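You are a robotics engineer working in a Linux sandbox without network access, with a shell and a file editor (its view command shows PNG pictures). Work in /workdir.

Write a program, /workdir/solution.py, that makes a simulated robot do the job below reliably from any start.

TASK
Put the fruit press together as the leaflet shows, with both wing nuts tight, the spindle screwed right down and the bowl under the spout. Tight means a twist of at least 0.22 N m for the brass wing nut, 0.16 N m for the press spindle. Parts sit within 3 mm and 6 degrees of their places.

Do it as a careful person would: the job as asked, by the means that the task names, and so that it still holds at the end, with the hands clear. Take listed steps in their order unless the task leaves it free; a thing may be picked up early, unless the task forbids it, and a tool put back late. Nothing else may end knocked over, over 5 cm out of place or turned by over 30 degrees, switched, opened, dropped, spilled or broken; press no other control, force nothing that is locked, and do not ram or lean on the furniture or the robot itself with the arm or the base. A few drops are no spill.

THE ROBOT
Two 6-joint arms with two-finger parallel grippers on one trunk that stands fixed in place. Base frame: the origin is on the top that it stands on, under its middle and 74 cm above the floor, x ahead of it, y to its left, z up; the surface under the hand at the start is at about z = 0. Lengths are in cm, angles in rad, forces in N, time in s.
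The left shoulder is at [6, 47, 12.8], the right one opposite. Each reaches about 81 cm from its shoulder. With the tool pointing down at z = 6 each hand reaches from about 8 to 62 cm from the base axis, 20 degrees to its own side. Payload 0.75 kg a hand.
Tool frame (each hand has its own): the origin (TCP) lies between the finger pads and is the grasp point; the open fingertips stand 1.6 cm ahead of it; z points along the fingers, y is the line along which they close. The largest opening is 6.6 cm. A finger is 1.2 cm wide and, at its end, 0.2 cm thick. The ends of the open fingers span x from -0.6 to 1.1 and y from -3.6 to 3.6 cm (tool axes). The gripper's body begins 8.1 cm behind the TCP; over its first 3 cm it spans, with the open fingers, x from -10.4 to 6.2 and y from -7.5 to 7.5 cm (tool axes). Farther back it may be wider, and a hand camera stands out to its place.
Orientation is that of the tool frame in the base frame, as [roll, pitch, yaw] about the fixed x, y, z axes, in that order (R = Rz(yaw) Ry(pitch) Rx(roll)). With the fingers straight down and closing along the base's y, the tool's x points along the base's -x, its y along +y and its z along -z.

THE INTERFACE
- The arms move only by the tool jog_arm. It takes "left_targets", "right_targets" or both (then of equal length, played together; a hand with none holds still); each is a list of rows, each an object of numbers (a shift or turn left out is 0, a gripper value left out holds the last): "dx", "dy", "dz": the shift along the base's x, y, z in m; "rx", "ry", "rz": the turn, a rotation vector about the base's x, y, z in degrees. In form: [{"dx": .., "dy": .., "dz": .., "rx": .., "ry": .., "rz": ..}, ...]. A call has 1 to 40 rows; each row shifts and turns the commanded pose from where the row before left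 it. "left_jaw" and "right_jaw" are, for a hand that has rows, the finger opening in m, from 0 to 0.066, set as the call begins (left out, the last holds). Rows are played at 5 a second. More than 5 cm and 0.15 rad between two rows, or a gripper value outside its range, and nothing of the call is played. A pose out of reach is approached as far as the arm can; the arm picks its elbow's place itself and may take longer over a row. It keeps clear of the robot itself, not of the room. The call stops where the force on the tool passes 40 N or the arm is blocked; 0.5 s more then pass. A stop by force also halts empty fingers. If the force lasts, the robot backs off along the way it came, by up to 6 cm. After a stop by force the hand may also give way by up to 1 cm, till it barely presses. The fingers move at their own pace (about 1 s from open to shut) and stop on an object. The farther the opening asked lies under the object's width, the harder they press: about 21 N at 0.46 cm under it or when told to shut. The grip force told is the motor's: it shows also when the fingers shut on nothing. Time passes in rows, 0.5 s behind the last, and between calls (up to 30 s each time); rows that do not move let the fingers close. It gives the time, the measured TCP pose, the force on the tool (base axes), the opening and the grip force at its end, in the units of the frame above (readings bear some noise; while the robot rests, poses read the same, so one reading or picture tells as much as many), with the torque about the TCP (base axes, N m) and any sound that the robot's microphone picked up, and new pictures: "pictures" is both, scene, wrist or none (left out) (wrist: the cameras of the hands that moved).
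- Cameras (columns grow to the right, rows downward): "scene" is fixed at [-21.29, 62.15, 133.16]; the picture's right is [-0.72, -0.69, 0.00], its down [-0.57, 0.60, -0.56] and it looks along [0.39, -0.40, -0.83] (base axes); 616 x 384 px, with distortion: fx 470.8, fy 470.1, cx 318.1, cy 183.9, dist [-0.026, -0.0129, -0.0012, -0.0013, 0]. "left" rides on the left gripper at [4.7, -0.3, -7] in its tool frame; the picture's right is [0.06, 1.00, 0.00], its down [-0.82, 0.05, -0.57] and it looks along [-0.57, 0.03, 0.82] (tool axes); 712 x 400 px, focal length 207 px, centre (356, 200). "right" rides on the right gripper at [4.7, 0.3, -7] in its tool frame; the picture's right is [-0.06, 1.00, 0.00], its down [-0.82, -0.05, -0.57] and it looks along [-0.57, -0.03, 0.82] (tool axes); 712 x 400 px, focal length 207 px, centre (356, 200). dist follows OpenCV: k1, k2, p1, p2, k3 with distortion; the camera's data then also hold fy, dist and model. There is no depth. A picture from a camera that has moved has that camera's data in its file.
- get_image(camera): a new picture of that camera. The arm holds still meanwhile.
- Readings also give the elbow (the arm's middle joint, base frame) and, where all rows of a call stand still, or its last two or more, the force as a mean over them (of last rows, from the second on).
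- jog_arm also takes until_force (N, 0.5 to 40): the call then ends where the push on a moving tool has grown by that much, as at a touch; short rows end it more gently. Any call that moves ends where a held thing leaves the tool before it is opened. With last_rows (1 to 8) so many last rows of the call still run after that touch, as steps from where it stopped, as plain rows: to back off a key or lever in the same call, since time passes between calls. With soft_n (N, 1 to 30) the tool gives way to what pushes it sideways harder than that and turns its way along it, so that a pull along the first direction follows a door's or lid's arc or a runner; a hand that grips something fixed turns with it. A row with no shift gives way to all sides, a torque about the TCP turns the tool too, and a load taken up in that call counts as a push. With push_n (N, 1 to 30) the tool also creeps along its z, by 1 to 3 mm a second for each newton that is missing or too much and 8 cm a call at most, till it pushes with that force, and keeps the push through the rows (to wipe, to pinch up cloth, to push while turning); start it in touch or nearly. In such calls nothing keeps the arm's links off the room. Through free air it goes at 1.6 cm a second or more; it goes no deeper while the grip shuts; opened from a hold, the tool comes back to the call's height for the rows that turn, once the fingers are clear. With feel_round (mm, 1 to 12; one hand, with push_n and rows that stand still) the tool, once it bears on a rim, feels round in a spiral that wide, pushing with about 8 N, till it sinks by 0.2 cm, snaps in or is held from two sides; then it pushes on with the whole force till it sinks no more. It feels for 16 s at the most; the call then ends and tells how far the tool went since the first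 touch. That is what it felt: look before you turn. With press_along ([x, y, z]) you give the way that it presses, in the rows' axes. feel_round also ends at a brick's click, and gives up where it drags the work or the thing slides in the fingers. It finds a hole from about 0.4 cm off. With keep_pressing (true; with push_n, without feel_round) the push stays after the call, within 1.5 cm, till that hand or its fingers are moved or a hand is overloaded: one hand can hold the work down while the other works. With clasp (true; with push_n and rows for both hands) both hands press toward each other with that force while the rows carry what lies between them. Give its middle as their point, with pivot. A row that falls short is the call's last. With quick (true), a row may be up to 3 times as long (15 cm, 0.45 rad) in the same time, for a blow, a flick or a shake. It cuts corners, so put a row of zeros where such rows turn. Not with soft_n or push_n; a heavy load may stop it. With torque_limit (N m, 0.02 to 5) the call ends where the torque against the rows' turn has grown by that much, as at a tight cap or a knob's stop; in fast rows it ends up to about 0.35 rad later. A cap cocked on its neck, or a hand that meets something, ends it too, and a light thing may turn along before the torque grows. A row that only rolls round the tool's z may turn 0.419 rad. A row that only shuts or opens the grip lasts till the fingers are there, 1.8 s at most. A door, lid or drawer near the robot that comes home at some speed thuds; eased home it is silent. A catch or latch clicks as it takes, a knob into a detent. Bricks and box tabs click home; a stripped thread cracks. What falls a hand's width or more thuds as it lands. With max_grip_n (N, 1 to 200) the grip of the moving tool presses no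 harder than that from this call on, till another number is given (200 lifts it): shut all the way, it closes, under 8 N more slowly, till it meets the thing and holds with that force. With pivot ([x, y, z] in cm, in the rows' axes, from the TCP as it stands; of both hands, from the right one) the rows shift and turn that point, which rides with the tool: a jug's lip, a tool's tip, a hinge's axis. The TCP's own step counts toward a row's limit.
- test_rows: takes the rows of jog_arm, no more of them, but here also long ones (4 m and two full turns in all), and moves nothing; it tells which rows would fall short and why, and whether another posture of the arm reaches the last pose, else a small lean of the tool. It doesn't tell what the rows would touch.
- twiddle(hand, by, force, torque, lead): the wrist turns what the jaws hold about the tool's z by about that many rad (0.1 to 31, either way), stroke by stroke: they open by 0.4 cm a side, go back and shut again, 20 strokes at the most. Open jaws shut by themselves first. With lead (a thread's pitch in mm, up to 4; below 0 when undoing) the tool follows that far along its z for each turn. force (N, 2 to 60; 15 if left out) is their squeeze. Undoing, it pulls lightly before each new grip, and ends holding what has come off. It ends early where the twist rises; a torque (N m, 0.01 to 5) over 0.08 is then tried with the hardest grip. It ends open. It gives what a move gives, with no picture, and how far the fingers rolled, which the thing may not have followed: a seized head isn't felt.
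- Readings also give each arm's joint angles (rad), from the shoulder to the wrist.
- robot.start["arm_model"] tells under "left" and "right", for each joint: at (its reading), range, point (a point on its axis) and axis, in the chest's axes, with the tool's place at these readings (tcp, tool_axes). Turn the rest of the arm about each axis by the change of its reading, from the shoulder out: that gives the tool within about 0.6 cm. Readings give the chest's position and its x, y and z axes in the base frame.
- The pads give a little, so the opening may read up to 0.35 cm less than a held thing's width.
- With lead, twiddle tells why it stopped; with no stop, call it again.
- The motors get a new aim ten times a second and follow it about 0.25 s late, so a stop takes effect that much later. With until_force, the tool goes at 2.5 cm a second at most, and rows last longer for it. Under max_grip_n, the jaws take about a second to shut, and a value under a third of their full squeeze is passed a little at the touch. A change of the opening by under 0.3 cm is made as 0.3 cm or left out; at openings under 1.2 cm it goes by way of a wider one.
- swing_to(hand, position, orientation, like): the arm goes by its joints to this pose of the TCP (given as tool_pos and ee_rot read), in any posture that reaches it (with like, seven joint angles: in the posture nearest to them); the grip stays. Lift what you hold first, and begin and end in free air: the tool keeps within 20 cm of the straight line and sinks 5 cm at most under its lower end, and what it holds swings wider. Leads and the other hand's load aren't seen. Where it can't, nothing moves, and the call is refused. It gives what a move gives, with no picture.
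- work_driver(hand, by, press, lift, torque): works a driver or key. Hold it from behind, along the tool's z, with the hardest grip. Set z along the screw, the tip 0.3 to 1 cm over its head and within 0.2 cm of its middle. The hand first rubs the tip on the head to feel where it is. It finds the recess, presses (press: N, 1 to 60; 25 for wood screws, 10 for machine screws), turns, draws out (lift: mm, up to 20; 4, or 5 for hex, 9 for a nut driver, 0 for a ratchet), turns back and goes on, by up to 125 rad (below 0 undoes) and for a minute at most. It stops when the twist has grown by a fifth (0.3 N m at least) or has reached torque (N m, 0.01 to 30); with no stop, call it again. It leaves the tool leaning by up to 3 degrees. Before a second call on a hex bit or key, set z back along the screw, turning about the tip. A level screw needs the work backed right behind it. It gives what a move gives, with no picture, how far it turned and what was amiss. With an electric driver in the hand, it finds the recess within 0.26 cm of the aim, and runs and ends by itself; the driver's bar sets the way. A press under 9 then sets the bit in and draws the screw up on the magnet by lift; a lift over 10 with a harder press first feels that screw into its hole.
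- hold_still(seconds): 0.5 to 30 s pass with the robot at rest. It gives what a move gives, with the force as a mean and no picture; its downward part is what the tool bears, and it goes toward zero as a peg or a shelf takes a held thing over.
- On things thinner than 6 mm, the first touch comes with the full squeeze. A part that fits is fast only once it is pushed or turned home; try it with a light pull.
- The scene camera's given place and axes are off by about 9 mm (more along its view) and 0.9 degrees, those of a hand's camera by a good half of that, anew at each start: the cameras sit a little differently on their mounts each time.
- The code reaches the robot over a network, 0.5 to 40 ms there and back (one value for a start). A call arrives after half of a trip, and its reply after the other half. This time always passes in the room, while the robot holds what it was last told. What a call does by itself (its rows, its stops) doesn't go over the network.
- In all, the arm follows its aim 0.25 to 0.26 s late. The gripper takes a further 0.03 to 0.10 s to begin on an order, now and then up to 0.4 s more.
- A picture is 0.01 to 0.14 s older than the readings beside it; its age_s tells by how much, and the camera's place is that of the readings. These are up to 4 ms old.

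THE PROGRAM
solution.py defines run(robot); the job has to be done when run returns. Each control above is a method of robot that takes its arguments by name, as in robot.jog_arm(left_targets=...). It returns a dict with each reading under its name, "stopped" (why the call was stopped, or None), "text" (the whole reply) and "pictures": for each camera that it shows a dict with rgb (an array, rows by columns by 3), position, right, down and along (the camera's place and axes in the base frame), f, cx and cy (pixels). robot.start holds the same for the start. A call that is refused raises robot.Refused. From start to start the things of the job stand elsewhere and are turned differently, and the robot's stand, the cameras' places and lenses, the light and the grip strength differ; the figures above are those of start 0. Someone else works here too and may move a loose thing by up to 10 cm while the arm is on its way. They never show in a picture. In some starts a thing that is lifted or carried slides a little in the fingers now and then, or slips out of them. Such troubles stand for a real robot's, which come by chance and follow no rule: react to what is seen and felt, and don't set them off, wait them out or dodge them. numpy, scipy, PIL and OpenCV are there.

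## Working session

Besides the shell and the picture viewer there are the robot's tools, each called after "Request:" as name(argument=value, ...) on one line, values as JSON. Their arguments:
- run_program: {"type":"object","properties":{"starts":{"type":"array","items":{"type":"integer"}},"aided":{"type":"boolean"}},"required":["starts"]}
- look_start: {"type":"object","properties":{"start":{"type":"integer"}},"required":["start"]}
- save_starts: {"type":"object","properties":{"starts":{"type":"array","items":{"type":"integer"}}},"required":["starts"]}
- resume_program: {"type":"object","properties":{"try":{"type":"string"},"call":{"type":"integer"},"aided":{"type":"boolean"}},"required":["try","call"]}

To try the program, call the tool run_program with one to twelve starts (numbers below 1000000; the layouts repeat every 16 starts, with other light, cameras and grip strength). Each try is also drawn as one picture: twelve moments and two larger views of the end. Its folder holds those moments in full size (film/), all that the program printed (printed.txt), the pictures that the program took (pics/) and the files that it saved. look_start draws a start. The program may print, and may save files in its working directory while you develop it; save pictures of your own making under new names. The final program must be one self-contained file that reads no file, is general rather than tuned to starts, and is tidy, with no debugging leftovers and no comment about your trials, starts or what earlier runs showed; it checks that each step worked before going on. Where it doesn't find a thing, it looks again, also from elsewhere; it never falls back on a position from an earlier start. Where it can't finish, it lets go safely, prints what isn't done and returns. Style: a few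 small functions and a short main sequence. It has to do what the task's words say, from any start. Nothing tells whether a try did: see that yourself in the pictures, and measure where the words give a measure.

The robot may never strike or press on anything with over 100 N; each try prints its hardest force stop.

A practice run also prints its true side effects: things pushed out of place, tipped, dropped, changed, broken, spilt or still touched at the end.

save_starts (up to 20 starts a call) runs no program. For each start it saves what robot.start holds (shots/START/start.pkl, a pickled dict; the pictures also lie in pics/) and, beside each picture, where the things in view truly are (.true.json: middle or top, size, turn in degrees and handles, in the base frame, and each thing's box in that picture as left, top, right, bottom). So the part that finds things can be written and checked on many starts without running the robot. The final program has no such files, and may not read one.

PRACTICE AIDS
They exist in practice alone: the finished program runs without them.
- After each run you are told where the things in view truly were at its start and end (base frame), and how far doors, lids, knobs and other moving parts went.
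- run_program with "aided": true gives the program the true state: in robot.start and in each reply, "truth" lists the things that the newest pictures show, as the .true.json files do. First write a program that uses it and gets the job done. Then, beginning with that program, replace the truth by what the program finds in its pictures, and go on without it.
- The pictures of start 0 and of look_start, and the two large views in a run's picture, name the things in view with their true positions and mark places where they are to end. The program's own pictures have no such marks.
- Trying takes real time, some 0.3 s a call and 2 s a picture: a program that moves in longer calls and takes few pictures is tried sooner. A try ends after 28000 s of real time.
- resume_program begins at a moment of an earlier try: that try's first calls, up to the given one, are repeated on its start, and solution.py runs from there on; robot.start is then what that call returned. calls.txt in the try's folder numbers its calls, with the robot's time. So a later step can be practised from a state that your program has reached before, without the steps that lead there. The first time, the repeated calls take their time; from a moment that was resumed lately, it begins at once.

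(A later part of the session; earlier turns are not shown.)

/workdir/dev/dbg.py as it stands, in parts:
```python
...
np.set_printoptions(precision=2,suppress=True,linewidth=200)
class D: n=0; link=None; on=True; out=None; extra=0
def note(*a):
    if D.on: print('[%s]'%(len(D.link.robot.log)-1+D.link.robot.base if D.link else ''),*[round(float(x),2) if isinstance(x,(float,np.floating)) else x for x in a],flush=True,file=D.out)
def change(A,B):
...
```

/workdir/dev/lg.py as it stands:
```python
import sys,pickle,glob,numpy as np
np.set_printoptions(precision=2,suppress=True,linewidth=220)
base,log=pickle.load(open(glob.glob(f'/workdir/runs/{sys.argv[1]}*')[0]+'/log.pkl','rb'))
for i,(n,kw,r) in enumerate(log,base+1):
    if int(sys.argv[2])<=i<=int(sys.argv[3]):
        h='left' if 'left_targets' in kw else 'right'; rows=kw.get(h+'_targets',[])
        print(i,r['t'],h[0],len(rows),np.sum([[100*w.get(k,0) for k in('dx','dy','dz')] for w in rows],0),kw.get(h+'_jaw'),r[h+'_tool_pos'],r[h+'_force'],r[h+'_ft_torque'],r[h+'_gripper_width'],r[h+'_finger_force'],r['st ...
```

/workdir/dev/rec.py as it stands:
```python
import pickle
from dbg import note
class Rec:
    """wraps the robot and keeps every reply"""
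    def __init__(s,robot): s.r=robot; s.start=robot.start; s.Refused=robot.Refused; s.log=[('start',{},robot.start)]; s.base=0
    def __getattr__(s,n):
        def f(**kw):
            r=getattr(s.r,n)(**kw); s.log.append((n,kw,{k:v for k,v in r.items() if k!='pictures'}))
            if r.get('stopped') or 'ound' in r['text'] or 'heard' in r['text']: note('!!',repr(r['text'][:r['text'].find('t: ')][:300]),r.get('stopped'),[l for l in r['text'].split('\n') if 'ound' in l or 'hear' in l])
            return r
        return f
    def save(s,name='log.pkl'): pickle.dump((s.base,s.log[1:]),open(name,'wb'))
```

```bash
cd /workdir/dev; python - <<'EOF'
s=open('dbg.py').read()
s=s.replace("else x for x in a],flush=True)","else x for x in a],flush=True,file=D.out)").replace("class D: n=0; link=None; on=True","class D: n=0; link=None; on=True; out=None; extra=0")
open('dbg.py','w').write(s)
s=open('rec.py').read()
s=s.replace("import pickle\n","import pickle\nfrom dbg import note\n").replace("print('[%d] !!'%(len(s.log)-1+s.base),","note('!!',")
open('rec.py','w').write(s)
EOF
grep -E "PLAN|lower|measure|!!|at grasp" ../runs/016_start13/printed.txt | cut -c1-170 | sed 's/  */ /g' | head -90
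```

```text
[18] PLAN grid 4.01 left 1.4 [-0.14 0. -0.99] [0. 0. 6.4] True
[27] at grasp 0.14 [-0.4 -1.2 0.7 -0.3 -0.1 0. ]
[35] lower 0.8 [ 0.6 -1.7 7.7 -0. -0.1 -0. ] [1.3, -0.1, 1.4]
[36] lower -0.15 [-0.4 -0.1 -1.9 -0. 0.2 -0.1] [0.0, -0.3, 4.3]
[39] measure grid 0.57 [-0.03 0. 6.17] 89.99 0.16 ('TRUE', [30.9, 5.1, 7.2], 90.0, 0, [6.4, 8.0])
[39] PLAN plate 4.16 left 3.14 [ 0.27 -0.07 -0.96] [0. 0. 8.] True
[50] at grasp 0.07 [ 0.1 0.7 -0.8 0. 0.2 0.1]
[67] lower -0.15 [-0.4 -0.2 1.4 -0.2 -0.3 -0.1] [0.0, -2.0, -0.2]
[70] measure plate 0.67 [ 0.04 -0.03 8.03] -0.93 0.83 ('TRUE', [31.0, 5.0, 9.9], 16.0, 0, [8.0, 11.8])
[70] PLAN block 4.32 right 4.6 [ 0. 0.28 -0.96] [ 0. 0. 11.8] True
[80] at grasp 0.08 [ 0.6 -0.6 -0.6 0.2 0.2 -0.4]
[91] lower -0.15 [-0. 1.1 -0.8 0.1 -0.2 0.1] [0.8, 3.8, 1.2]
[94] measure block 0.66 [-0.01 0.18 11.5 ] 0.88 1.02 ('TRUE', [31.0, 5.0, 13.0], 1.0, 0, [11.8, 14.2])
[94] PLAN stave 5.66 left 4.4 [ 0.28 0. -0.96] [ 2.61 -6.29 6.4 ] True
[104] at grasp 0.04 [-0.1 -0.3 -0. -0.4 0.4 0.1]
[131] lower 0.8 [-0.1 -0.3 9.5 0.2 0.1 0. ] [3.5, -6.9, 0.9]
[132] lower -0.15 [-0.4 0.3 -0.2 -0.1 -0. 0. ] [4.5, -7.4, 2.2]
[135] measure stave 0.57 [ 2.53 -6.2 6.32] -67.96 0.48 ('TRUE', [33.5, -1.3, 10.4], 112.0, 0, [6.4, 14.4])
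[135] PLAN stave 4.22 left 1.2 [-0. -0.28 -0.96] [ 6.29 -2.61 6.4 ] True
[147] at grasp 0.06 [ 0.2 -0. -2. -0.3 0.2 -0.1]
[182] lower 0.8 [ 2.3 -0. 12.3 -0.2 -0.3 -0. ] [0.6, -1.0, 3.9]
[190] lower 0.8 [-0.3 -0.1 7.9 -0.1 0.1 -0. ] [3.9, -4.7, 1.5]
[191] lower -0.15 [-0.5 0.1 -1.6 -0. -0.1 -0.2] [4.4, -3.6, 4.0]
[194] measure stave 0.59 [ 6.47 -1.95 6.56] -21.55 2.97 ('TRUE', [37.3, 2.4, 10.4], 158.0, 0, [6.4, 14.4])
[194] PLAN stave 4.04 left 1.2 [-0. -0.14 -0.99] [-2.61 -6.29 6.4 ] True
[201] at grasp 0.04 [-0.4 -0.1 -0.2 -0.1 -0.2 -0.2]
[225] lower 0.8 [-0.5 -0.6 8.4 0. -0.1 -0.3] [0.0, -1.1, 1.1]
[226] lower -0.15 [ 0.2 -0.5 -1.2 -0.2 0.2 0.1] [0.2, -1.5, 0.7]
[229] measure stave 0.66 [-2.89 -6.16 6.25] 68.08 3.97 ('TRUE', [28.4, -1.3, 10.4], -112.0, 0, [6.4, 14.4])
[229] PLAN stave 4.06 left 1.2 [-0. -0.14 -0.99] [6.29 2.61 6.4 ] True
[237] at grasp 0.06 [ 0.1 -0.6 0.2 0.2 0. -0.2]
[263] lower 0.8 [-0.5 -0.4 12.5 -0.4 -0.4 -0. ] [-0.2, 0.4, 1.5]
[271] lower 0.8 [-0.3 -1.6 8.6 -0.2 0.4 -0. ] [4.1, -2.5, 3.1]
[272] lower -0.15 [ 0.5 -1.3 3.8 -0.5 -0.5 -0.2] [1.1, -1.7, 1.6]
[278] lower 0.8 [ 1.6 1. 10.7 0.2 -0.1 0.1] [0.5, 0.2, 7.4]
[279] lower -0.15 [ 2.8 -2.4 9.9 -0.8 -1. -0.1] [-0.3, 1.0, 16.8]
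[290] lower 0.8 [-0.6 0.4 10.9 0. -0.3 0.2] [1.2, -0.1, 2.3]
[291] lower -0.15 [ 1. -0.5 0.2 -0.4 -0.3 -0. ] [1.9, -0.2, 2.2]
[294] measure stave 0.57 [6.2 2.75 6.34] 22.72 1.04 ('TRUE', [37.3, 7.6, 10.4], -157.0, 0, [6.4, 14.4])
[294] PLAN stave 4.11 left 1.2 [ 0. 0. -1.] [2.61 6.29 6.4 ] True
[306] at grasp 0.22 [-1.9 0.2 -2.4 0.2 0.5 0. ]
[326] lower 0.8 [-0.6 -1. 10.4 -0.1 0. -0.1] [1.2, -0.1, 4.2]
[327] lower -0.15 [ 0.6 0.2 -2.3 -0.1 -0.2 0.4] [0.9, 0.4, 1.1]
[330] measure stave 0.6 [2.3 6.35 6.16] 66.88 3.97 ('TRUE', [33.6, 11.3, 10.4], -113.0, 0, [6.4, 14.4])
[330] PLAN stave 4.01 left 1.2 [-0. -0.14 -0.99] [-6.29 2.61 6.4 ] True
[337] at grasp 0.03 [-0.2 0.2 0.2 0.1 0. -0. ]
[370] lower 0.8 [-0.3 -0.7 8.5 0.2 0. -0.1] [0.7, -0.6, 1.4]
[371] lower -0.15 [-0.6 -0.3 -2. -0. 0.3 0.1] [-0.3, 1.4, 5.7]
[374] measure stave 0.56 [-6.37 2.32 6.09] -23.43 1.16 ('TRUE', [24.7, 7.6, 10.4], 158.0, 0, [6.4, 14.4])
[374] PLAN stave 4.06 left 1.2 [-0. -0.14 -0.99] [-2.61 6.29 6.4 ] True
[385] at grasp 0.07 [ 0. 0.2 -1.9 0.5 -0.1 -0.1]
[413] lower 0.8 [-1.3 2.2 10.8 0.1 0. 0.3] [-0.9, -0.7, 1.6]
[414] lower -0.15 [ 0.5 1.1 -2. 0.4 -0. 0.1] [-0.8, -0.3, 2.0]
[417] measure stave 0.53 [-2.7 6.25 6.3 ] 113.35 1.24 ('TRUE', [28.4, 11.3, 10.4], -66.0, 0, [6.4, 14.4])
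[417] PLAN stave 4.06 left 1.2 [ 0. 0. -1.] [-6.29 -2.61 6.4 ] True
[428] at grasp 0.08 [ 0. 0.3 -2.7 -0.1 0.2 0.3]
[456] lower 0.8 [ 0.2 -0.1 9. -0.2 -0.2 0. ] [0.8, -3.3, 1.0]
[457] lower -0.15 [ 0.1 0.2 1.2 -0.2 -0. -0.1] [-0.1, -1.4, 0.8]
[460] measure stave 0.66 [-6.4 -2.46 6.26] 22.43 1.46 ('TRUE', [24.7, 2.4, 10.4], -157.0, 0, [6.4, 14.4])
[460] PLAN hoop 4.01 left 1.15 [-0. -0.14 -0.99] [ 0. 0. 13.2] True
[467] at grasp 0.05 [-0.5 -0.1 -0.3 0. -0. -0.1]
[486] lower 0.5 [ 2.7 0.8 7.2 -0.2 -0.3 0.1] [1.1, -1.4, -0.6]
[489] measure hoop 0.49 [ 0.19 0.05 13.22] 22.57 2.78 ('TRUE', [31.2, 5.1, 13.9], 158.0, 0, [13.0, 14.7])
[489] PLAN beam 5.28 right 3 [-0.41 0. -0.91] [ 0. 0. 16.51] True
[497] at grasp 0.03 [-0.2 0.1 -0.4 0.2 0.1 -0.3]
[516] lower 2.15 [ 1.1 -1.5 27.3 0.3 -0.2 0. ] [0.6, -6.9, 6.3]
[529] lower 2.15 [ 1.2 -1.5 25.5 0.4 -0. -0.6] [-3.9, -19.6, -3.8]
[536] lower 2.15 [ 1.5 0.3 27.2 0.8 -0.2 -0. ] [3.0, -7.5, 0.9]
[543] lower 2.15 [ 1.2 -0.9 27.7 0.6 0.1 -0.1] [1.8, -10.4, 0.0]
[550] lower 2.15 [-0.1 0.1 24.4 0.6 -0. -0. ] [3.0, -6.4, 1.5]
[551] lower -0.15 [-0.6 0.4 8.6 0.7 -0.6 -0.3] [1.2, -8.7, 2.3]
[570] lower 2.15 [ 3.1 1.8 32.5 1. 0.2 -0.6] [1.1, -0.8, 10.3]
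[576] lower 2.15 [-0.2 0.1 31.7 0.9 -0.3 -0.3] [1.1, 0.7, 5.1]
[587] lower 2.15 [ 1.8 1.1 32.1 0.9 -0.2 -0.3] [0.2, -2.4, 10.6]
[594] lower 2.15 [ 2. 1.5 32.4 1.1 -0.2 -0.1] [-0.3, -0.7, 9.0]
[602] lower 2.15 [-0.1 0.6 31.8 0.9 -0.5 0. ] [-0.4, 1.1, 6.6]
```

```bash
cd /workdir/dev; sed -n '/^\[460\] PLAN/,/^\[570\]/p' ../runs/016_start13/printed.txt | cut -c1-120 | sed 's/  */ /g' | head -70; ls ../runs/016_start13/o | tail -32 | tr '\n' ' '; python lg.py 016 498 517 | cut -c1-150
```

```text
[460] PLAN hoop 4.01 left 1.15 [-0. -0.14 -0.99] [ 0. 0. 13.2] True
[460] travel left [1.2, 3.1] 29
[462] spot hoop 0.58 [ 0.4 -0.6 -1.9 0.1 0.4 -0. ]
[464] spot hoop 0.56 [-0.2 0.6 -1.5 0.1 0.3 0.2]
[467] at grasp 0.05 [-0.5 -0.1 -0.3 0. -0. -0.1]
[469] width 1.1
[471] held 0.63 [-0.7 -0.7 1.1 0.6 0.4 0.1]
[471] travel left [0.9, 2.4, 3.1, 0.6] 40
[474] held 0.57 [-0.1 0.1 0.4 0.1 -0.1 -0.2]
[474] press 0.55 [ 0. 0.1 -0.3 0.1 -0. 0.1]
[479] hover 0.88 0.2 [-1.4 0.3 -4.7 0.4 0.4 0.3]
[480] held 0.6 [-0. -0.1 -0. 0. -0.2 0.2]
[480] press 0.64 [ 0.3 -0.1 -0.9 -0.2 0.2 0.2]
[485] hover 0.46 0.07 [-0.1 0. 2.5 -0.3 0.5 0.1]
[486] lower 0.5 [ 2.7 0.8 7.2 -0.2 -0.3 0.1] [1.1, -1.4, -0.6]
[489] press 0.52 [ 0. 0.2 -0.3 0.1 -0. 0.1]
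[489] measure hoop 0.49 [ 0.19 0.05 13.22] 22.57 2.78 ('TRUE', [31.2, 5.1, 13.9], 158.0, 0, [13.0, 14.7])
[489] KEPT hoop0
[489] PLAN beam 5.28 right 3 [-0.41 0. -0.91] [ 0. 0. 16.51] True
[489] travel left [2.7] 15
[490] travel right [2.1] 16
[492] spot beam 0.53 [ 0.1 -0.3 1.3 0.3 0. -0. ]
[494] spot beam 0.56 [-0.2 -0.2 0.8 0.2 -0. 0. ]
[497] at grasp 0.03 [-0.2 0.1 -0.4 0.2 0.1 -0.3]
[499] width 2.98
[501] held 0.56 [-0.5 -0. 0.3 0.3 -0.2 -0.1]
[501] travel right [1.2, 3.1, 0.8] 53
[504] held 0.54 [ 0.2 -0. -0.2 -0. 0.3 -0. ]
[504] press 0.49 [ 1.1 1.8 0.9 -0.1 0.4 0.2]
[509] hover 0.65 0.17 [ 1.1 -1. -2.9 -0. 0.2 -0. ]
[510] held 0.53 [ 0.3 0. -0. -0.4 1.4 -0.5]
[510] press 0.51 [ 0.5 2.1 0.9 -0.1 0.4 0.1]
[515] hover 0.37 0.16 [ 0.8 -1.3 1.3 0. -0.7 -0.2]
[516] lower 2.15 [ 1.1 -1.5 27.3 0.3 -0.2 0. ] [0.6, -6.9, 6.3]
[518] held 0.52 [ 0.8 0.1 0.2 -0.8 5.4 0.5]
[518] press 0.46 [0.5 1.8 0.4 0. 0.2 0.1]
[523] hover 0.5 0.1 [ 0.3 -0.7 2.2 -0. 0.1 0. ]
[524] held 0.51 [ 0.4 -0. -0. 0. 4.1 0.6]
[524] press 0.53 [-0.1 1.4 0.4 -0.1 0.2 -0.1]
[528] hover 0.29 0.2 [ 1.4 -1.3 2.2 0.4 -0.1 -0.4]
[529] lower 2.15 [ 1.2 -1.5 25.5 0.4 -0. -0.6] [-3.9, -19.6, -3.8]
[531] held 0.44 [ 0.2 -0.1 0.1 -0.1 4.2 0.1]
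[531] press 0.43 [-0.4 0.7 0.9 0.1 0. -0. ]
[535] hover 0.23 0.13 [ 0.7 1.1 1.6 0.4 0.2 -0.4]
[536] lower 2.15 [ 1.5 0.3 27.2 0.8 -0.2 -0. ] [3.0, -7.5, 0.9]
[538] held 0.44 [ 0.1 -0.1 0.5 0.7 2.8 -0. ]
[538] press 0.0 [0. 0. 0. 0. 0. 0.]
[542] hover 0.1 0.19 [ 1.7 -0.8 0.5 0.4 -0.1 0.2]
[543] lower 2.15 [ 1.2 -0.9 27.7 0.6 0.1 -0.1] [1.8, -10.4, 0.0]
[545] held 0.41 [ 0. -0.1 0.4 0.4 4. -0.3]
[545] press 0.0 [0. 0. 0. 0. 0. 0.]
[549] hover 0.29 0.05 [ 0.4 0.3 0.2 0.2 0.1 -0.1]
[550] lower 2.15 [-0.1 0.1 24.4 0.6 -0. -0. ] [3.0, -6.4, 1.5]
[551] lower -0.15 [-0.6 0.4 8.6 0.7 -0.6 -0.3] [1.2, -8.7, 2.3]
[553] held 0.41 [ 0.6 0.1 -0.5 0.1 0.2 -0.1]
[553] press 0.0 [0. 0. 0. 0. 0. 0.]
[558] hover 1.89 0.08 [ 0.1 0.1 2.8 0.1 0.5 -0.2]
[559] held 0.38 [-3.7 -1.4 8.9 0.7 10.8 -0.1]
[559] press 0.0 [0. 0. 0. 0. 0. 0.]
[564] hover 0.74 0.06 [-0.2 0.5 -0.7 -0. 0.2 -0.1]
[565] held 0.57 [-1.2 0.1 0.8 1. 0.3 0.9]
[565] press 0.0 [0. 0. 0. 0. 0. 0.]
[569] hover 0.19 0.01 [-0.1 0.1 -0.1 0.2 0.4 0.4]
[570] lower 2.15 [ 3.1 1.8 32.5 1. 0.2 -0.6] [1.1, -0.8, 10.3]
0419.jpg 0421.jpg 0432.jpg 0435.jpg 0439.jpg 0445.jpg 0451.jpg 0460.jpg 0462.jpg 0464.jpg 0471.jpg 0474.jpg 0480.jpg 0489.jpg 0492.jpg 0494.jpg 0501.jpg 0504.jpg 0510.jpg 0518.jpg 0524.jpg 0531.jpg 0538.jpg 0545.jpg 0553.jpg 0559.jpg 0565.jpg 0572.jpg 0578.jpg 0584.jpg 0589.jpg 0596.jpg 498 845.3 r 1 [0 0 0] 0.0 [40.14, -24.93, 2.39] [1.1, 2.5, 4.9] [-0.06, 0.07, -0.2] 2.98 33.4 None
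499 846.2 r 2 [0 0 0] None [40.14, -24.93, 2.39] [1.1, 2.7, 5.5] [-0.05, 0.12, -0.13] 2.98 33.6 None
500 848.6 r 9 [0.2  0.7  4.34] None [39.93, -24.89, 4.86] [0.1, -0.3, -6.2] [0.05, -0.07, -0.05] 2.98 33.3 None
501 849.3 r 1 [0 0 0] None [39.94, -24.88, 4.89] [0.4, 0.5, -5.4] [0.1, -0.03, -0.03] 2.98 32.4 None
502 859.1 r 40 [-12.73  20.97  28.72] None [28.0, -3.34, 34.54] [-3.8, -5.3, -9.1] [0.06, 0.01, 0.01] 2.98 32.8 None
503 862.4 r 14 [  3.55   7.41 -12.78] None [31.78, 3.83, 21.76] [0.7, 0.4, -0.9] [-0.05, 0.06, -0.04] 2.98 32.6 None
504 863.1 r 1 [0 0 0] None [31.74, 3.85, 21.72] [-0.4, 0.1, -0.8] [-0.02, 0.06, 0.02] 2.98 33.1 None
505 864.4 r 3 [ 0.44  0.22 -0.56] None [31.76, 4.13, 20.83] [-4.7, -7.5, -5.2] [0.04, -0.02, 0.0] 2.98 32.8 None
506 865.5 r 3 [0.01 0.06 0.73] None [31.8, 4.12, 20.83] [-0.7, -3.2, -3.6] [-0.23, 0.0, 0.08] 2.98 32.6 None
507 866.7 r 3 [-0.03  0.07  0.27] None [31.81, 4.11, 20.83] [-0.4, -2.8, -2.1] [-0.23, 0.1, 0.31] 2.98 32.6 None
508 867.8 r 3 [-0.02  0.11  0.39] None [31.84, 4.14, 20.81] [1.8, -1.5, -0.5] [-0.32, 0.14, 0.4] 2.98 32.3 None
509 868.9 r 3 [-0.05  0.08  0.47] None [31.9, 4.14, 20.92] [1.8, -4.2, -1.0] [-0.35, 0.12, 0.42] 2.98 33.0 None
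510 869.7 r 1 [0 0 0] None [31.91, 4.15, 20.94] [0.7, -2.9, -1.0] [-0.39, 0.11, 0.38] 2.98 33.1 None
511 870.9 r 3 [-0.6   0.1  -0.12] None [31.81, 4.1, 20.93] [1.5, -3.6, -1.1] [-0.28, 0.0, 0.46] 2.98 32.8 None
512 872.0 r 3 [-0.12  0.15  0.26] None [31.76, 4.13, 21.28] [0.4, -5.9, -3.7] [-0.42, 0.08, 0.28] 2.98 33.0 None
513 873.2 r 3 [-0.03  0.11 -0.02] None [31.76, 4.13, 21.29] [1.8, -4.3, -0.2] [-0.37, 0.2, 0.47] 2.98 32.6 None
514 874.3 r 3 [-0.14  0.05 -0.38] None [31.75, 4.13, 21.28] [0.9, -5.7, -1.9] [-0.2, 0.15, 0.28] 2.98 32.9 None
515 875.4 r 3 [-0.03  0.34 -0.03] None [31.76, 4.14, 21.31] [-4.7, -16.5, -5.2] [-0.14, 0.02, 0.28] 2.98 32.9 None
516 877.4 r 7 [ 0.37 -0.23 -1.64] None [31.77, 4.11, 20.81] [0.6, -6.9, 6.3] [-0.36, 0.12, 0.26] 2.98 33.0 None
517 879.1 r 6 [0.13 0.1  1.45] None [31.86, 4.24, 21.64] [-6.8, -18.0, -6.7] [-0.22, -0.06, 0.34] 2.98 32.8 None
```

```bash
cd /workdir; wc -l dev/*.py; cat dev/eye.py
```

```text
   213 dev/arm.py
    78 dev/ba.py
    19 dev/c1.py
    39 dev/c2.py
    19 dev/c3.py
     9 dev/data.py
    30 dev/dbg.py
    13 dev/exp.py
   306 dev/eye.py
    11 dev/f0.py
    27 dev/f1.py
    20 dev/f2.py
    13 dev/f3.py
    18 dev/h1.py
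   199 dev/hands.py
   123 dev/job.py
    31 dev/k1.py
    17 dev/k2.py
    40 dev/lab.py
     7 dev/lg.py
     9 dev/m1.py
    26 dev/m2.py
    23 dev/m3.py
    60 dev/models0.py
   103 dev/parts.py
   180 dev/plan.py
    12 dev/rec.py
     8 dev/sh.py
   202 dev/sight.py
    20 dev/t1.py
    10 dev/t10.py
    16 dev/t11.py
    18 dev/t2.py
     7 dev/t3.py
    18 dev/t4.py
    15 dev/t5.py
    11 dev/t6.py
    29 dev/t7.py
    20 dev/t8.py
     9 dev/t9.py
    26 dev/vw.py
  2054 total
import cv2
import numpy as np
from scipy.spatial.transform import Rotation

# ---------------------------------------------------------------- poses (4 x 4, cm)


def pose(p=(0, 0, 0), R=None):
    T = np.eye(4)
    T[:3, 3] = p
    if R is not None:
        T[:3, :3] = R
    return T


def turn(axis, deg):
    return pose(R=Rotation.from_euler(axis, deg, degrees=True).as_matrix())


def at(x=0.0, y=0.0, z=0.0, yaw=0.0):
    return pose((x, y, z)) @ turn('z', yaw)


def inv(T):
    return pose(-T[:3, :3].T @ T[:3, 3], T[:3, :3].T)


def put(T, pts):
    return np.asarray(pts, float) @ T[:3, :3].T + T[:3, 3]


def nudge(d):
    """The pose of a small step: three shifts and a rotation vector."""
    return pose(d[:3], Rotation.from_rotvec(d[3:]).as_matrix())


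def step_of(T):
    return np.r_[T[:3, 3], Rotation.from_matrix(T[:3, :3]).as_rotvec()]


def unit(v):
    return v / (np.linalg.norm(v, axis=-1, keepdims=True) + 1e-12)


def yaw_of(T):
    return np.degrees(np.arctan2(T[1, 0], T[0, 0]))


# ---------------------------------------------------------------- shapes: convex solids and their edges

ANY, RED, WOOD, BROWN, BLACK, STEEL, BRASS, CLAY, GREEN = range(9)


def ngon(r, n, z, phase=0.0):
    a = np.radians(phase) + np.arange(n) * 2 * np.pi / n
    return np.c_[r * np.cos(a), r * np.sin(a), np.full(n, float(z))]


def solid(low, high, stuff, T=None, smooth=False, hollow=False, body=True, rims=(1, 1), seams=True):
    """The frustum between two polygons. A hollow one is the wall of a hole."""
    low, high = (put(np.eye(4) if T is None else T, p) for p in (low, high))
    n, nxt = len(low), np.roll(np.arange(len(low)), -1)
    side = unit(np.cross(low[nxt] + high[nxt] - low - high, high + high[nxt] - low - low[nxt]))
    up = unit(np.cross(high, high[nxt]).sum(0))
    down = -unit(np.cross(low, low[nxt]).sum(0))
    planes = np.r_[np.c_[side, (side * low).sum(1)], [[*up, up @ high[0]], [*down, down @ low[0]]]]
    side = -side if hollow else side
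    groups = [(rims[0], low, low[nxt], side, np.tile(down, (n, 1)), 1),
              (rims[1], high, high[nxt], side, np.tile(up, (n, 1)), 1),
              (seams, low[nxt], high[nxt], side, side[nxt], not smooth)]
    edges = [np.c_[a, b, f, g, np.full(n, sharp), np.full(n, stuff)] for on, a, b, f, g, sharp in groups if on]
    return [dict(edges=np.vstack(edges + [np.zeros((0, 14))]), stuff=stuff, corners=np.r_[low, high],
                 planes=planes if body and not hollow else None)]


def box(sx, sy, z0, z1, stuff, T=None, **kw):
    c = np.array([[1, -1], [1, 1], [-1, 1], [-1, -1]]) * [sx / 2, sy / 2]
    return solid(np.c_[c, [z0] * 4], np.c_[c, [z1] * 4], stuff, T, **kw)


def rod(r0, r1, z0, z1, stuff, T=None, n=24, **kw):
    return solid(ngon(r0, n, z0), ngon(r1, n, z1), stuff, T, smooth=True, **kw)


def ring(r_in, r_out, z0, z1, stuff, n=24, phase=0.0, T=None, smooth=True, rims=(1, 1)):
    i0, i1, o0, o1 = (ngon(r, n, z, phase) for r in (r_in, r_out) for z in (z0, z1))
    parts = solid(o0, o1, stuff, T, smooth, body=False, rims=rims)
    parts += solid(i0, i1, stuff, T, hollow=True, seams=False, rims=rims)
    for k in range(n):
        low, high = ([i[k - 1], o[k - 1], o[k], i[k]] for i, o in ((i0, o0), (i1, o1)))
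        parts += solid(low, high, stuff, T, rims=(0, 0), seams=False)
    return parts


class Shape:
    def __init__(self, parts):
        self.edges = np.vstack([p['edges'] for p in parts])
        self.corners = np.vstack([p['corners'] for p in parts])
        self.solids = [p for p in parts if p['planes'] is not None]
        self.planes = np.tile([0.0, 0, 0, 1], (len(self.solids), max(len(p['planes']) for p in self.solids), 1))
        for row, p in zip(self.planes, self.solids):
            row[:len(p['planes'])] = p['planes']
        self.stuff = np.array([p['stuff'] for p in self.solids])
        self.centres = np.array([(p['corners'].min(0) + p['corners'].max(0)) / 2 for p in self.solids])
        self.radii = np.array([np.linalg.norm(p['corners'] - c, axis=1).max()
                               for p, c in zip(self.solids, self.centres)])

    def cast(self, eye, rays):
        """Distance and stuff of the first solid along each unit ray."""
        far, stuff = np.full(len(rays), 1e3), np.zeros(len(rays), int)
        to = self.centres - eye
        along = rays @ to.T
        i, k = np.nonzero(((to * to).sum(1) - along ** 2 < self.radii ** 2) & (along > -self.radii))
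        slope = np.einsum('pkj,pj->pk', self.planes[k, :, :3], rays[i])
        t = (self.planes[:, :, 3] - self.planes[:, :, :3] @ eye)[k] / np.where(abs(slope) < 1e-9, 1e-9, slope)
        enter = np.where(slope < -1e-9, t, 0).max(1, initial=0)
        hit = enter < np.where(slope < -1e-9, 1e3, t).min(1, initial=1e3)
        order = np.argsort(-enter[hit])
        far[i[hit][order]], stuff[i[hit][order]] = enter[hit][order], self.stuff[k[hit][order]]
        return far, stuff


# ---------------------------------------------------------------- pictures

TINTS = [  # stuff, weight, mean and spread of the tint against the table's
    (RED, 1, (1.55, 0.1, -1.0), (0.3, 0.11, 0.6)),
    (WOOD, 1, (0.42, -0.3, -0.1), (0.06, 0.08, 0.35)),
    (WOOD, 0.4, (0.54, -0.5, -1.1), (0.08, 0.12, 0.5)),
    (BROWN, 1, (0.7, -0.36, -0.8), (0.09, 0.14, 0.5)),
    (BROWN, 0.3, (0.52, -0.1, -0.4), (0.1, 0.1, 0.3)),
    (BLACK, 1, (0.16, 0.14, -1.7), (0.08, 0.1, 0.55)),
    (STEEL, 0.7, (0.17, 0.1, -0.2), (0.08, 0.12, 0.55)),
    (BRASS, 0.7, (0.44, -0.7, -0.7), (0.13, 0.25, 0.75)),
    (CLAY, 0.7, (0.65, -0.25, -0.2), (0.22, 0.2, 0.45)),
    (GREEN, 2, (0.0, 0.0, -0.1), (0.05, 0.06, 0.4))]
TINT_LOW, TINT_STEP = np.array([-0.4, -1.6, -3.0]), np.array([0.035, 0.035, 0.065])


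def chance_table():
    tint = np.moveaxis(np.mgrid[:64, :64, :64], 0, -1) * TINT_STEP + TINT_LOW
    like = np.zeros((64, 64, 64, 9))
    for stuff, weight, mean, spread in TINTS:
        like[..., stuff] += weight / np.prod(spread) * (1 + (((tint - mean) / spread) ** 2).sum(-1) / 8) ** -5.5
    return (255 * (like / like.max(-1, keepdims=True)) ** 0.6).astype(np.uint8)


CHANCES = chance_table()


class View:
    """A picture with the pose T of its camera (right, down, along) in the base frame."""

    def __init__(self, picture):
        self.rgb = cv2.GaussianBlur(np.asarray(picture['rgb'], np.float32), (0, 0), 0.6)
        axes = Rotation.from_matrix(np.array([picture[k] for k in ('right', 'down', 'along')], float).T)
        self.T = pose(picture['position'], axes.as_matrix())
        self.f = np.array([picture['f'], picture.get('fy', picture['f'])])
        self.c = np.array([picture['cx'], picture['cy']]) - 0.5
        self.dist = picture.get('dist', (0, 0))[:2]
        self.size = np.array(self.rgb.shape[1::-1])
        self.blind = np.zeros(self.rgb.shape[:2], np.uint8)
        self.stuff = None

    def tints(self):
        """Red and blue against green, and brightness, all as logarithms."""
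        log = np.log(self.rgb + 8)
        return np.stack([log[..., 0] - log[..., 1], log[..., 2] - log[..., 1], log.mean(-1)], -1)

    def paint(self, green):
        """Give each pixel its chances (0 to 255) of being each stuff, by its tint against the table's."""
        cell = np.clip(np.rint((self.tints() - green - TINT_LOW) / TINT_STEP), 0, 63).astype(int)
        self.stuff = CHANCES[cell[..., 0], cell[..., 1], cell[..., 2]]

    def chance(self, uv, stuff=slice(None)):
        u, v = np.moveaxis(np.clip(np.rint(uv), 0, self.size - 1).astype(int), -1, 0)
        return self.stuff[v, u, stuff] / np.float32(255)

    def pixels(self, pts):
        """Where points of the base frame show; far outside if they lie behind the camera."""
        p = put(inv(self.T), pts)
        xy = np.clip(p[..., :2] / np.maximum(p[..., 2:], 1e-3), -50, 50)
        r2 = np.minimum((xy * xy).sum(-1, keepdims=True), 1.5)
        return xy * (1 + self.dist[0] * r2 + self.dist[1] * r2 * r2) * self.f + self.c

    def rays(self, uv):
        xy = (uv - self.c) / self.f
        r2 = (xy * xy).sum(-1, keepdims=True)
        xy = xy / (1 + self.dist[0] * r2 + self.dist[1] * r2 * r2)
        return unit(np.concatenate([xy, np.ones_like(r2)], -1)) @ self.T[:3, :3].T

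    def shows(self, uv, margin=3):
        inside = ((uv >= margin) & (uv <= self.size - 1 - margin)).all(-1)
        u, v = np.moveaxis(np.clip(np.rint(uv), 0, self.size - 1).astype(int), -1, 0)
        return inside & (self.blind[v, u] == 0)

    def cast(self, bodies, rays):
        far, stuff = np.full(len(rays), 1e3), np.zeros(len(rays), int)
        for shape, T in bodies:
            d, s = shape.cast(put(inv(T), self.T[:3, 3]), rays @ T[:3, :3])
            stuff, far = np.where(d < far, s, stuff), np.minimum(d, far)
        return far, stuff


def sample(image, uv):
    maps = uv.reshape(len(uv), -1, 2).astype(np.float32)
    out = cv2.remap(image, maps[..., 0], maps[..., 1], cv2.INTER_LINEAR, borderMode=cv2.BORDER_REPLICATE)
    return out.reshape(uv.shape[:-1] + image.shape[2:])


def outline(view, shape, T, others=(), gap=4.0):
    """Points on the edges of a shape that the view should show, with the stuff on both their sides."""
    eye = put(inv(T), view.T[:3, 3])
    e = shape.edges
    a, b = e[:, 0:3], e[:, 3:6]
    front = [((eye - a) * e[:, k:k + 3]).sum(1) > 0 for k in (6, 9)]
    index = np.nonzero(np.where(e[:, 12] > 0, front[0] | front[1], front[0] ^ front[1]))[0]
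    span = np.linalg.norm(np.cross(unit(a - eye), unit(b - eye))[index], axis=1) * view.f[0]
    count = np.where(span > 1.5, np.ceil(span / gap), 0).astype(int)
    share = (np.arange(count.sum()) - np.repeat(count.cumsum() - count, count) + 0.5) / np.repeat(count, count)
    index = np.repeat(index, count)
    near, far = (np.linalg.norm(end - eye, axis=1)[index] for end in (a, b))
    share = share * near / (share * near + (1 - share) * far)
    local = a[index] + share[:, None] * (b - a)[index]
    pts = put(T, local)
    uv = view.pixels(pts)
    bodies = [(shape, T), *others]
    keep = np.nonzero(view.shows(uv))[0]
    to = pts[keep] - view.T[:3, 3]
    keep = keep[view.cast(bodies, unit(to))[0] > np.linalg.norm(to, axis=1) - 0.08]
    index, share, local, pts, uv = (x[keep] for x in (index, share, local, pts, uv))
    along = unit(view.pixels(pts + 0.01 * unit((b - a)[index]) @ T[:3, :3].T) - uv)
    normal = along[:, ::-1] * [1, -1]
    sides = view.cast(bodies, view.rays(np.r_[uv - 1.2 * normal, uv + 1.2 * normal]))[1].reshape(2, -1).T
    return dict(index=index, share=share, local=local, uv=uv, normal=normal, sides=sides,
                own=e[index, 13].astype(int))


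def find_edges(view, line, reach):
    """For each outline point, the offsets along its normal and the merits of the three likeliest edges."""
    steps = np.arange(-reach - 3, reach + 4.0)
    uv = line['uv'][:, None] + steps[None, :, None] * line['normal'][:, None]
    along = line['normal'][:, None, ::-1] * [1, -1]
    colour = sum(sample(view.rgb, uv + k * along) for k in (-1.2, 0, 1.2)) / 3
    slope = np.linalg.norm(colour[:, 2:] - colour[:, :-2], axis=2)[:, 1:-1]
    left, mid, right = slope[:, :-2], slope[:, 1:-1], slope[:, 2:]
    offset = steps[3:-3] + 0.5 * (left - right) / np.minimum(left + right - 2 * mid, -1e-6)
    contrast = (mid / (np.linalg.norm(colour[:, 3:-3], axis=2) + 60)) ** 2
    merit = contrast / (contrast + 0.1 ** 2) * (mid > left) * (mid >= right) * view.shows(uv[:, 3:-3])
    merit = merit * agreement(view, line, uv)
    best = np.argsort(-merit, axis=1)[:, :3]
    merit = np.take_along_axis(merit, best, 1)
    return np.where(merit > 0, np.take_along_axis(offset, best, 1), 0), merit


def match(offset, merit, moved, blur):
    """The weighted misfit of each outline point, which has moved along its normal since the search."""
    miss = offset - moved[:, None]
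    like = merit * np.exp(-0.5 * (miss / blur) ** 2)
    total = like.sum(1)
    return (like * miss).sum(1) / (total + 1e-9), total / (total + 0.25)


def agreement(view, line, uv):
    """How well the colours on both sides of each candidate edge suit the stuff that should lie there."""
    chance = np.ones((len(uv), uv.shape[1] - 6))
    for stuff, beside in zip(line['sides'].T, (uv[:, 1:-5], uv[:, 5:-1])):
        known = stuff[:, None] != ANY
        p = view.chance(beside, np.where(stuff == ANY, line['own'], stuff)[:, None])
        chance *= np.where(known, 0.2 + 0.8 * np.sqrt(p), 1 - 0.6 * p)
    return chance


def adjust(terms, x, sigma, reaches, centre=0.0):
    """Fit the numbers x to the pictures' edges, held to centre by their spread sigma.

    terms(x) lists (view, camera pose, shape, its pose, other bodies). Returns x, and for each term the count of
    outline points and of those that found an edge."""
    x, sigma = np.array(x, float), np.asarray(sigma, float)
    for reach in reaches:
        now = terms(x)
        nearby = [terms(x + 1e-3 * sigma * e) for e in np.eye(len(x))]
        found, tally = [], np.zeros((len(now), 2))
        for k, (view, camera, shape, T, others) in enumerate(now):
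            view.T = camera
            line = outline(view, shape, T, others)
            if len(line['uv']) < 4:
                continue
            pts = put(T, line['local'])
            pull = np.stack([((view.pixels(pts + 1e-3 * e) - line['uv']) * line['normal']).sum(1)
                             for e in np.eye(3)], 1) / 1e-3 @ T[:3, :3]
            steps = np.array([inv(T) @ camera @ inv(n[k][1]) @ n[k][3] for n in nearby])
            steps = np.c_[steps[:, :3, 3], (steps[:, [2, 0, 1], [1, 2, 0]] - steps[:, [1, 2, 0], [2, 0, 1]]) / 2]
            found.append((k, np.c_[pull, np.cross(line['local'], pull)] @ steps.T / 1e-3, *find_edges(view, line, reach)))
        step, blur = np.zeros(len(x)), max(0.8, reach / 3)
        for _ in range(6):
            H, g = np.eye(len(x)), (centre - x) / sigma - step
            for k, J, offset, merit in found:
                miss, weight = match(offset, merit, J @ step, blur)
                tally[k] = len(weight), weight.sum()
                weight = weight / blur ** 2 / (1 + len(weight) / 300)
                H, g = H + J.T @ (J * weight[:, None]), g + J.T @ (weight * miss)
            step += np.linalg.solve(H, g)
        x += step * sigma
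    for view, camera, *_ in terms(x):
        view.T = camera
    return x, tally
```

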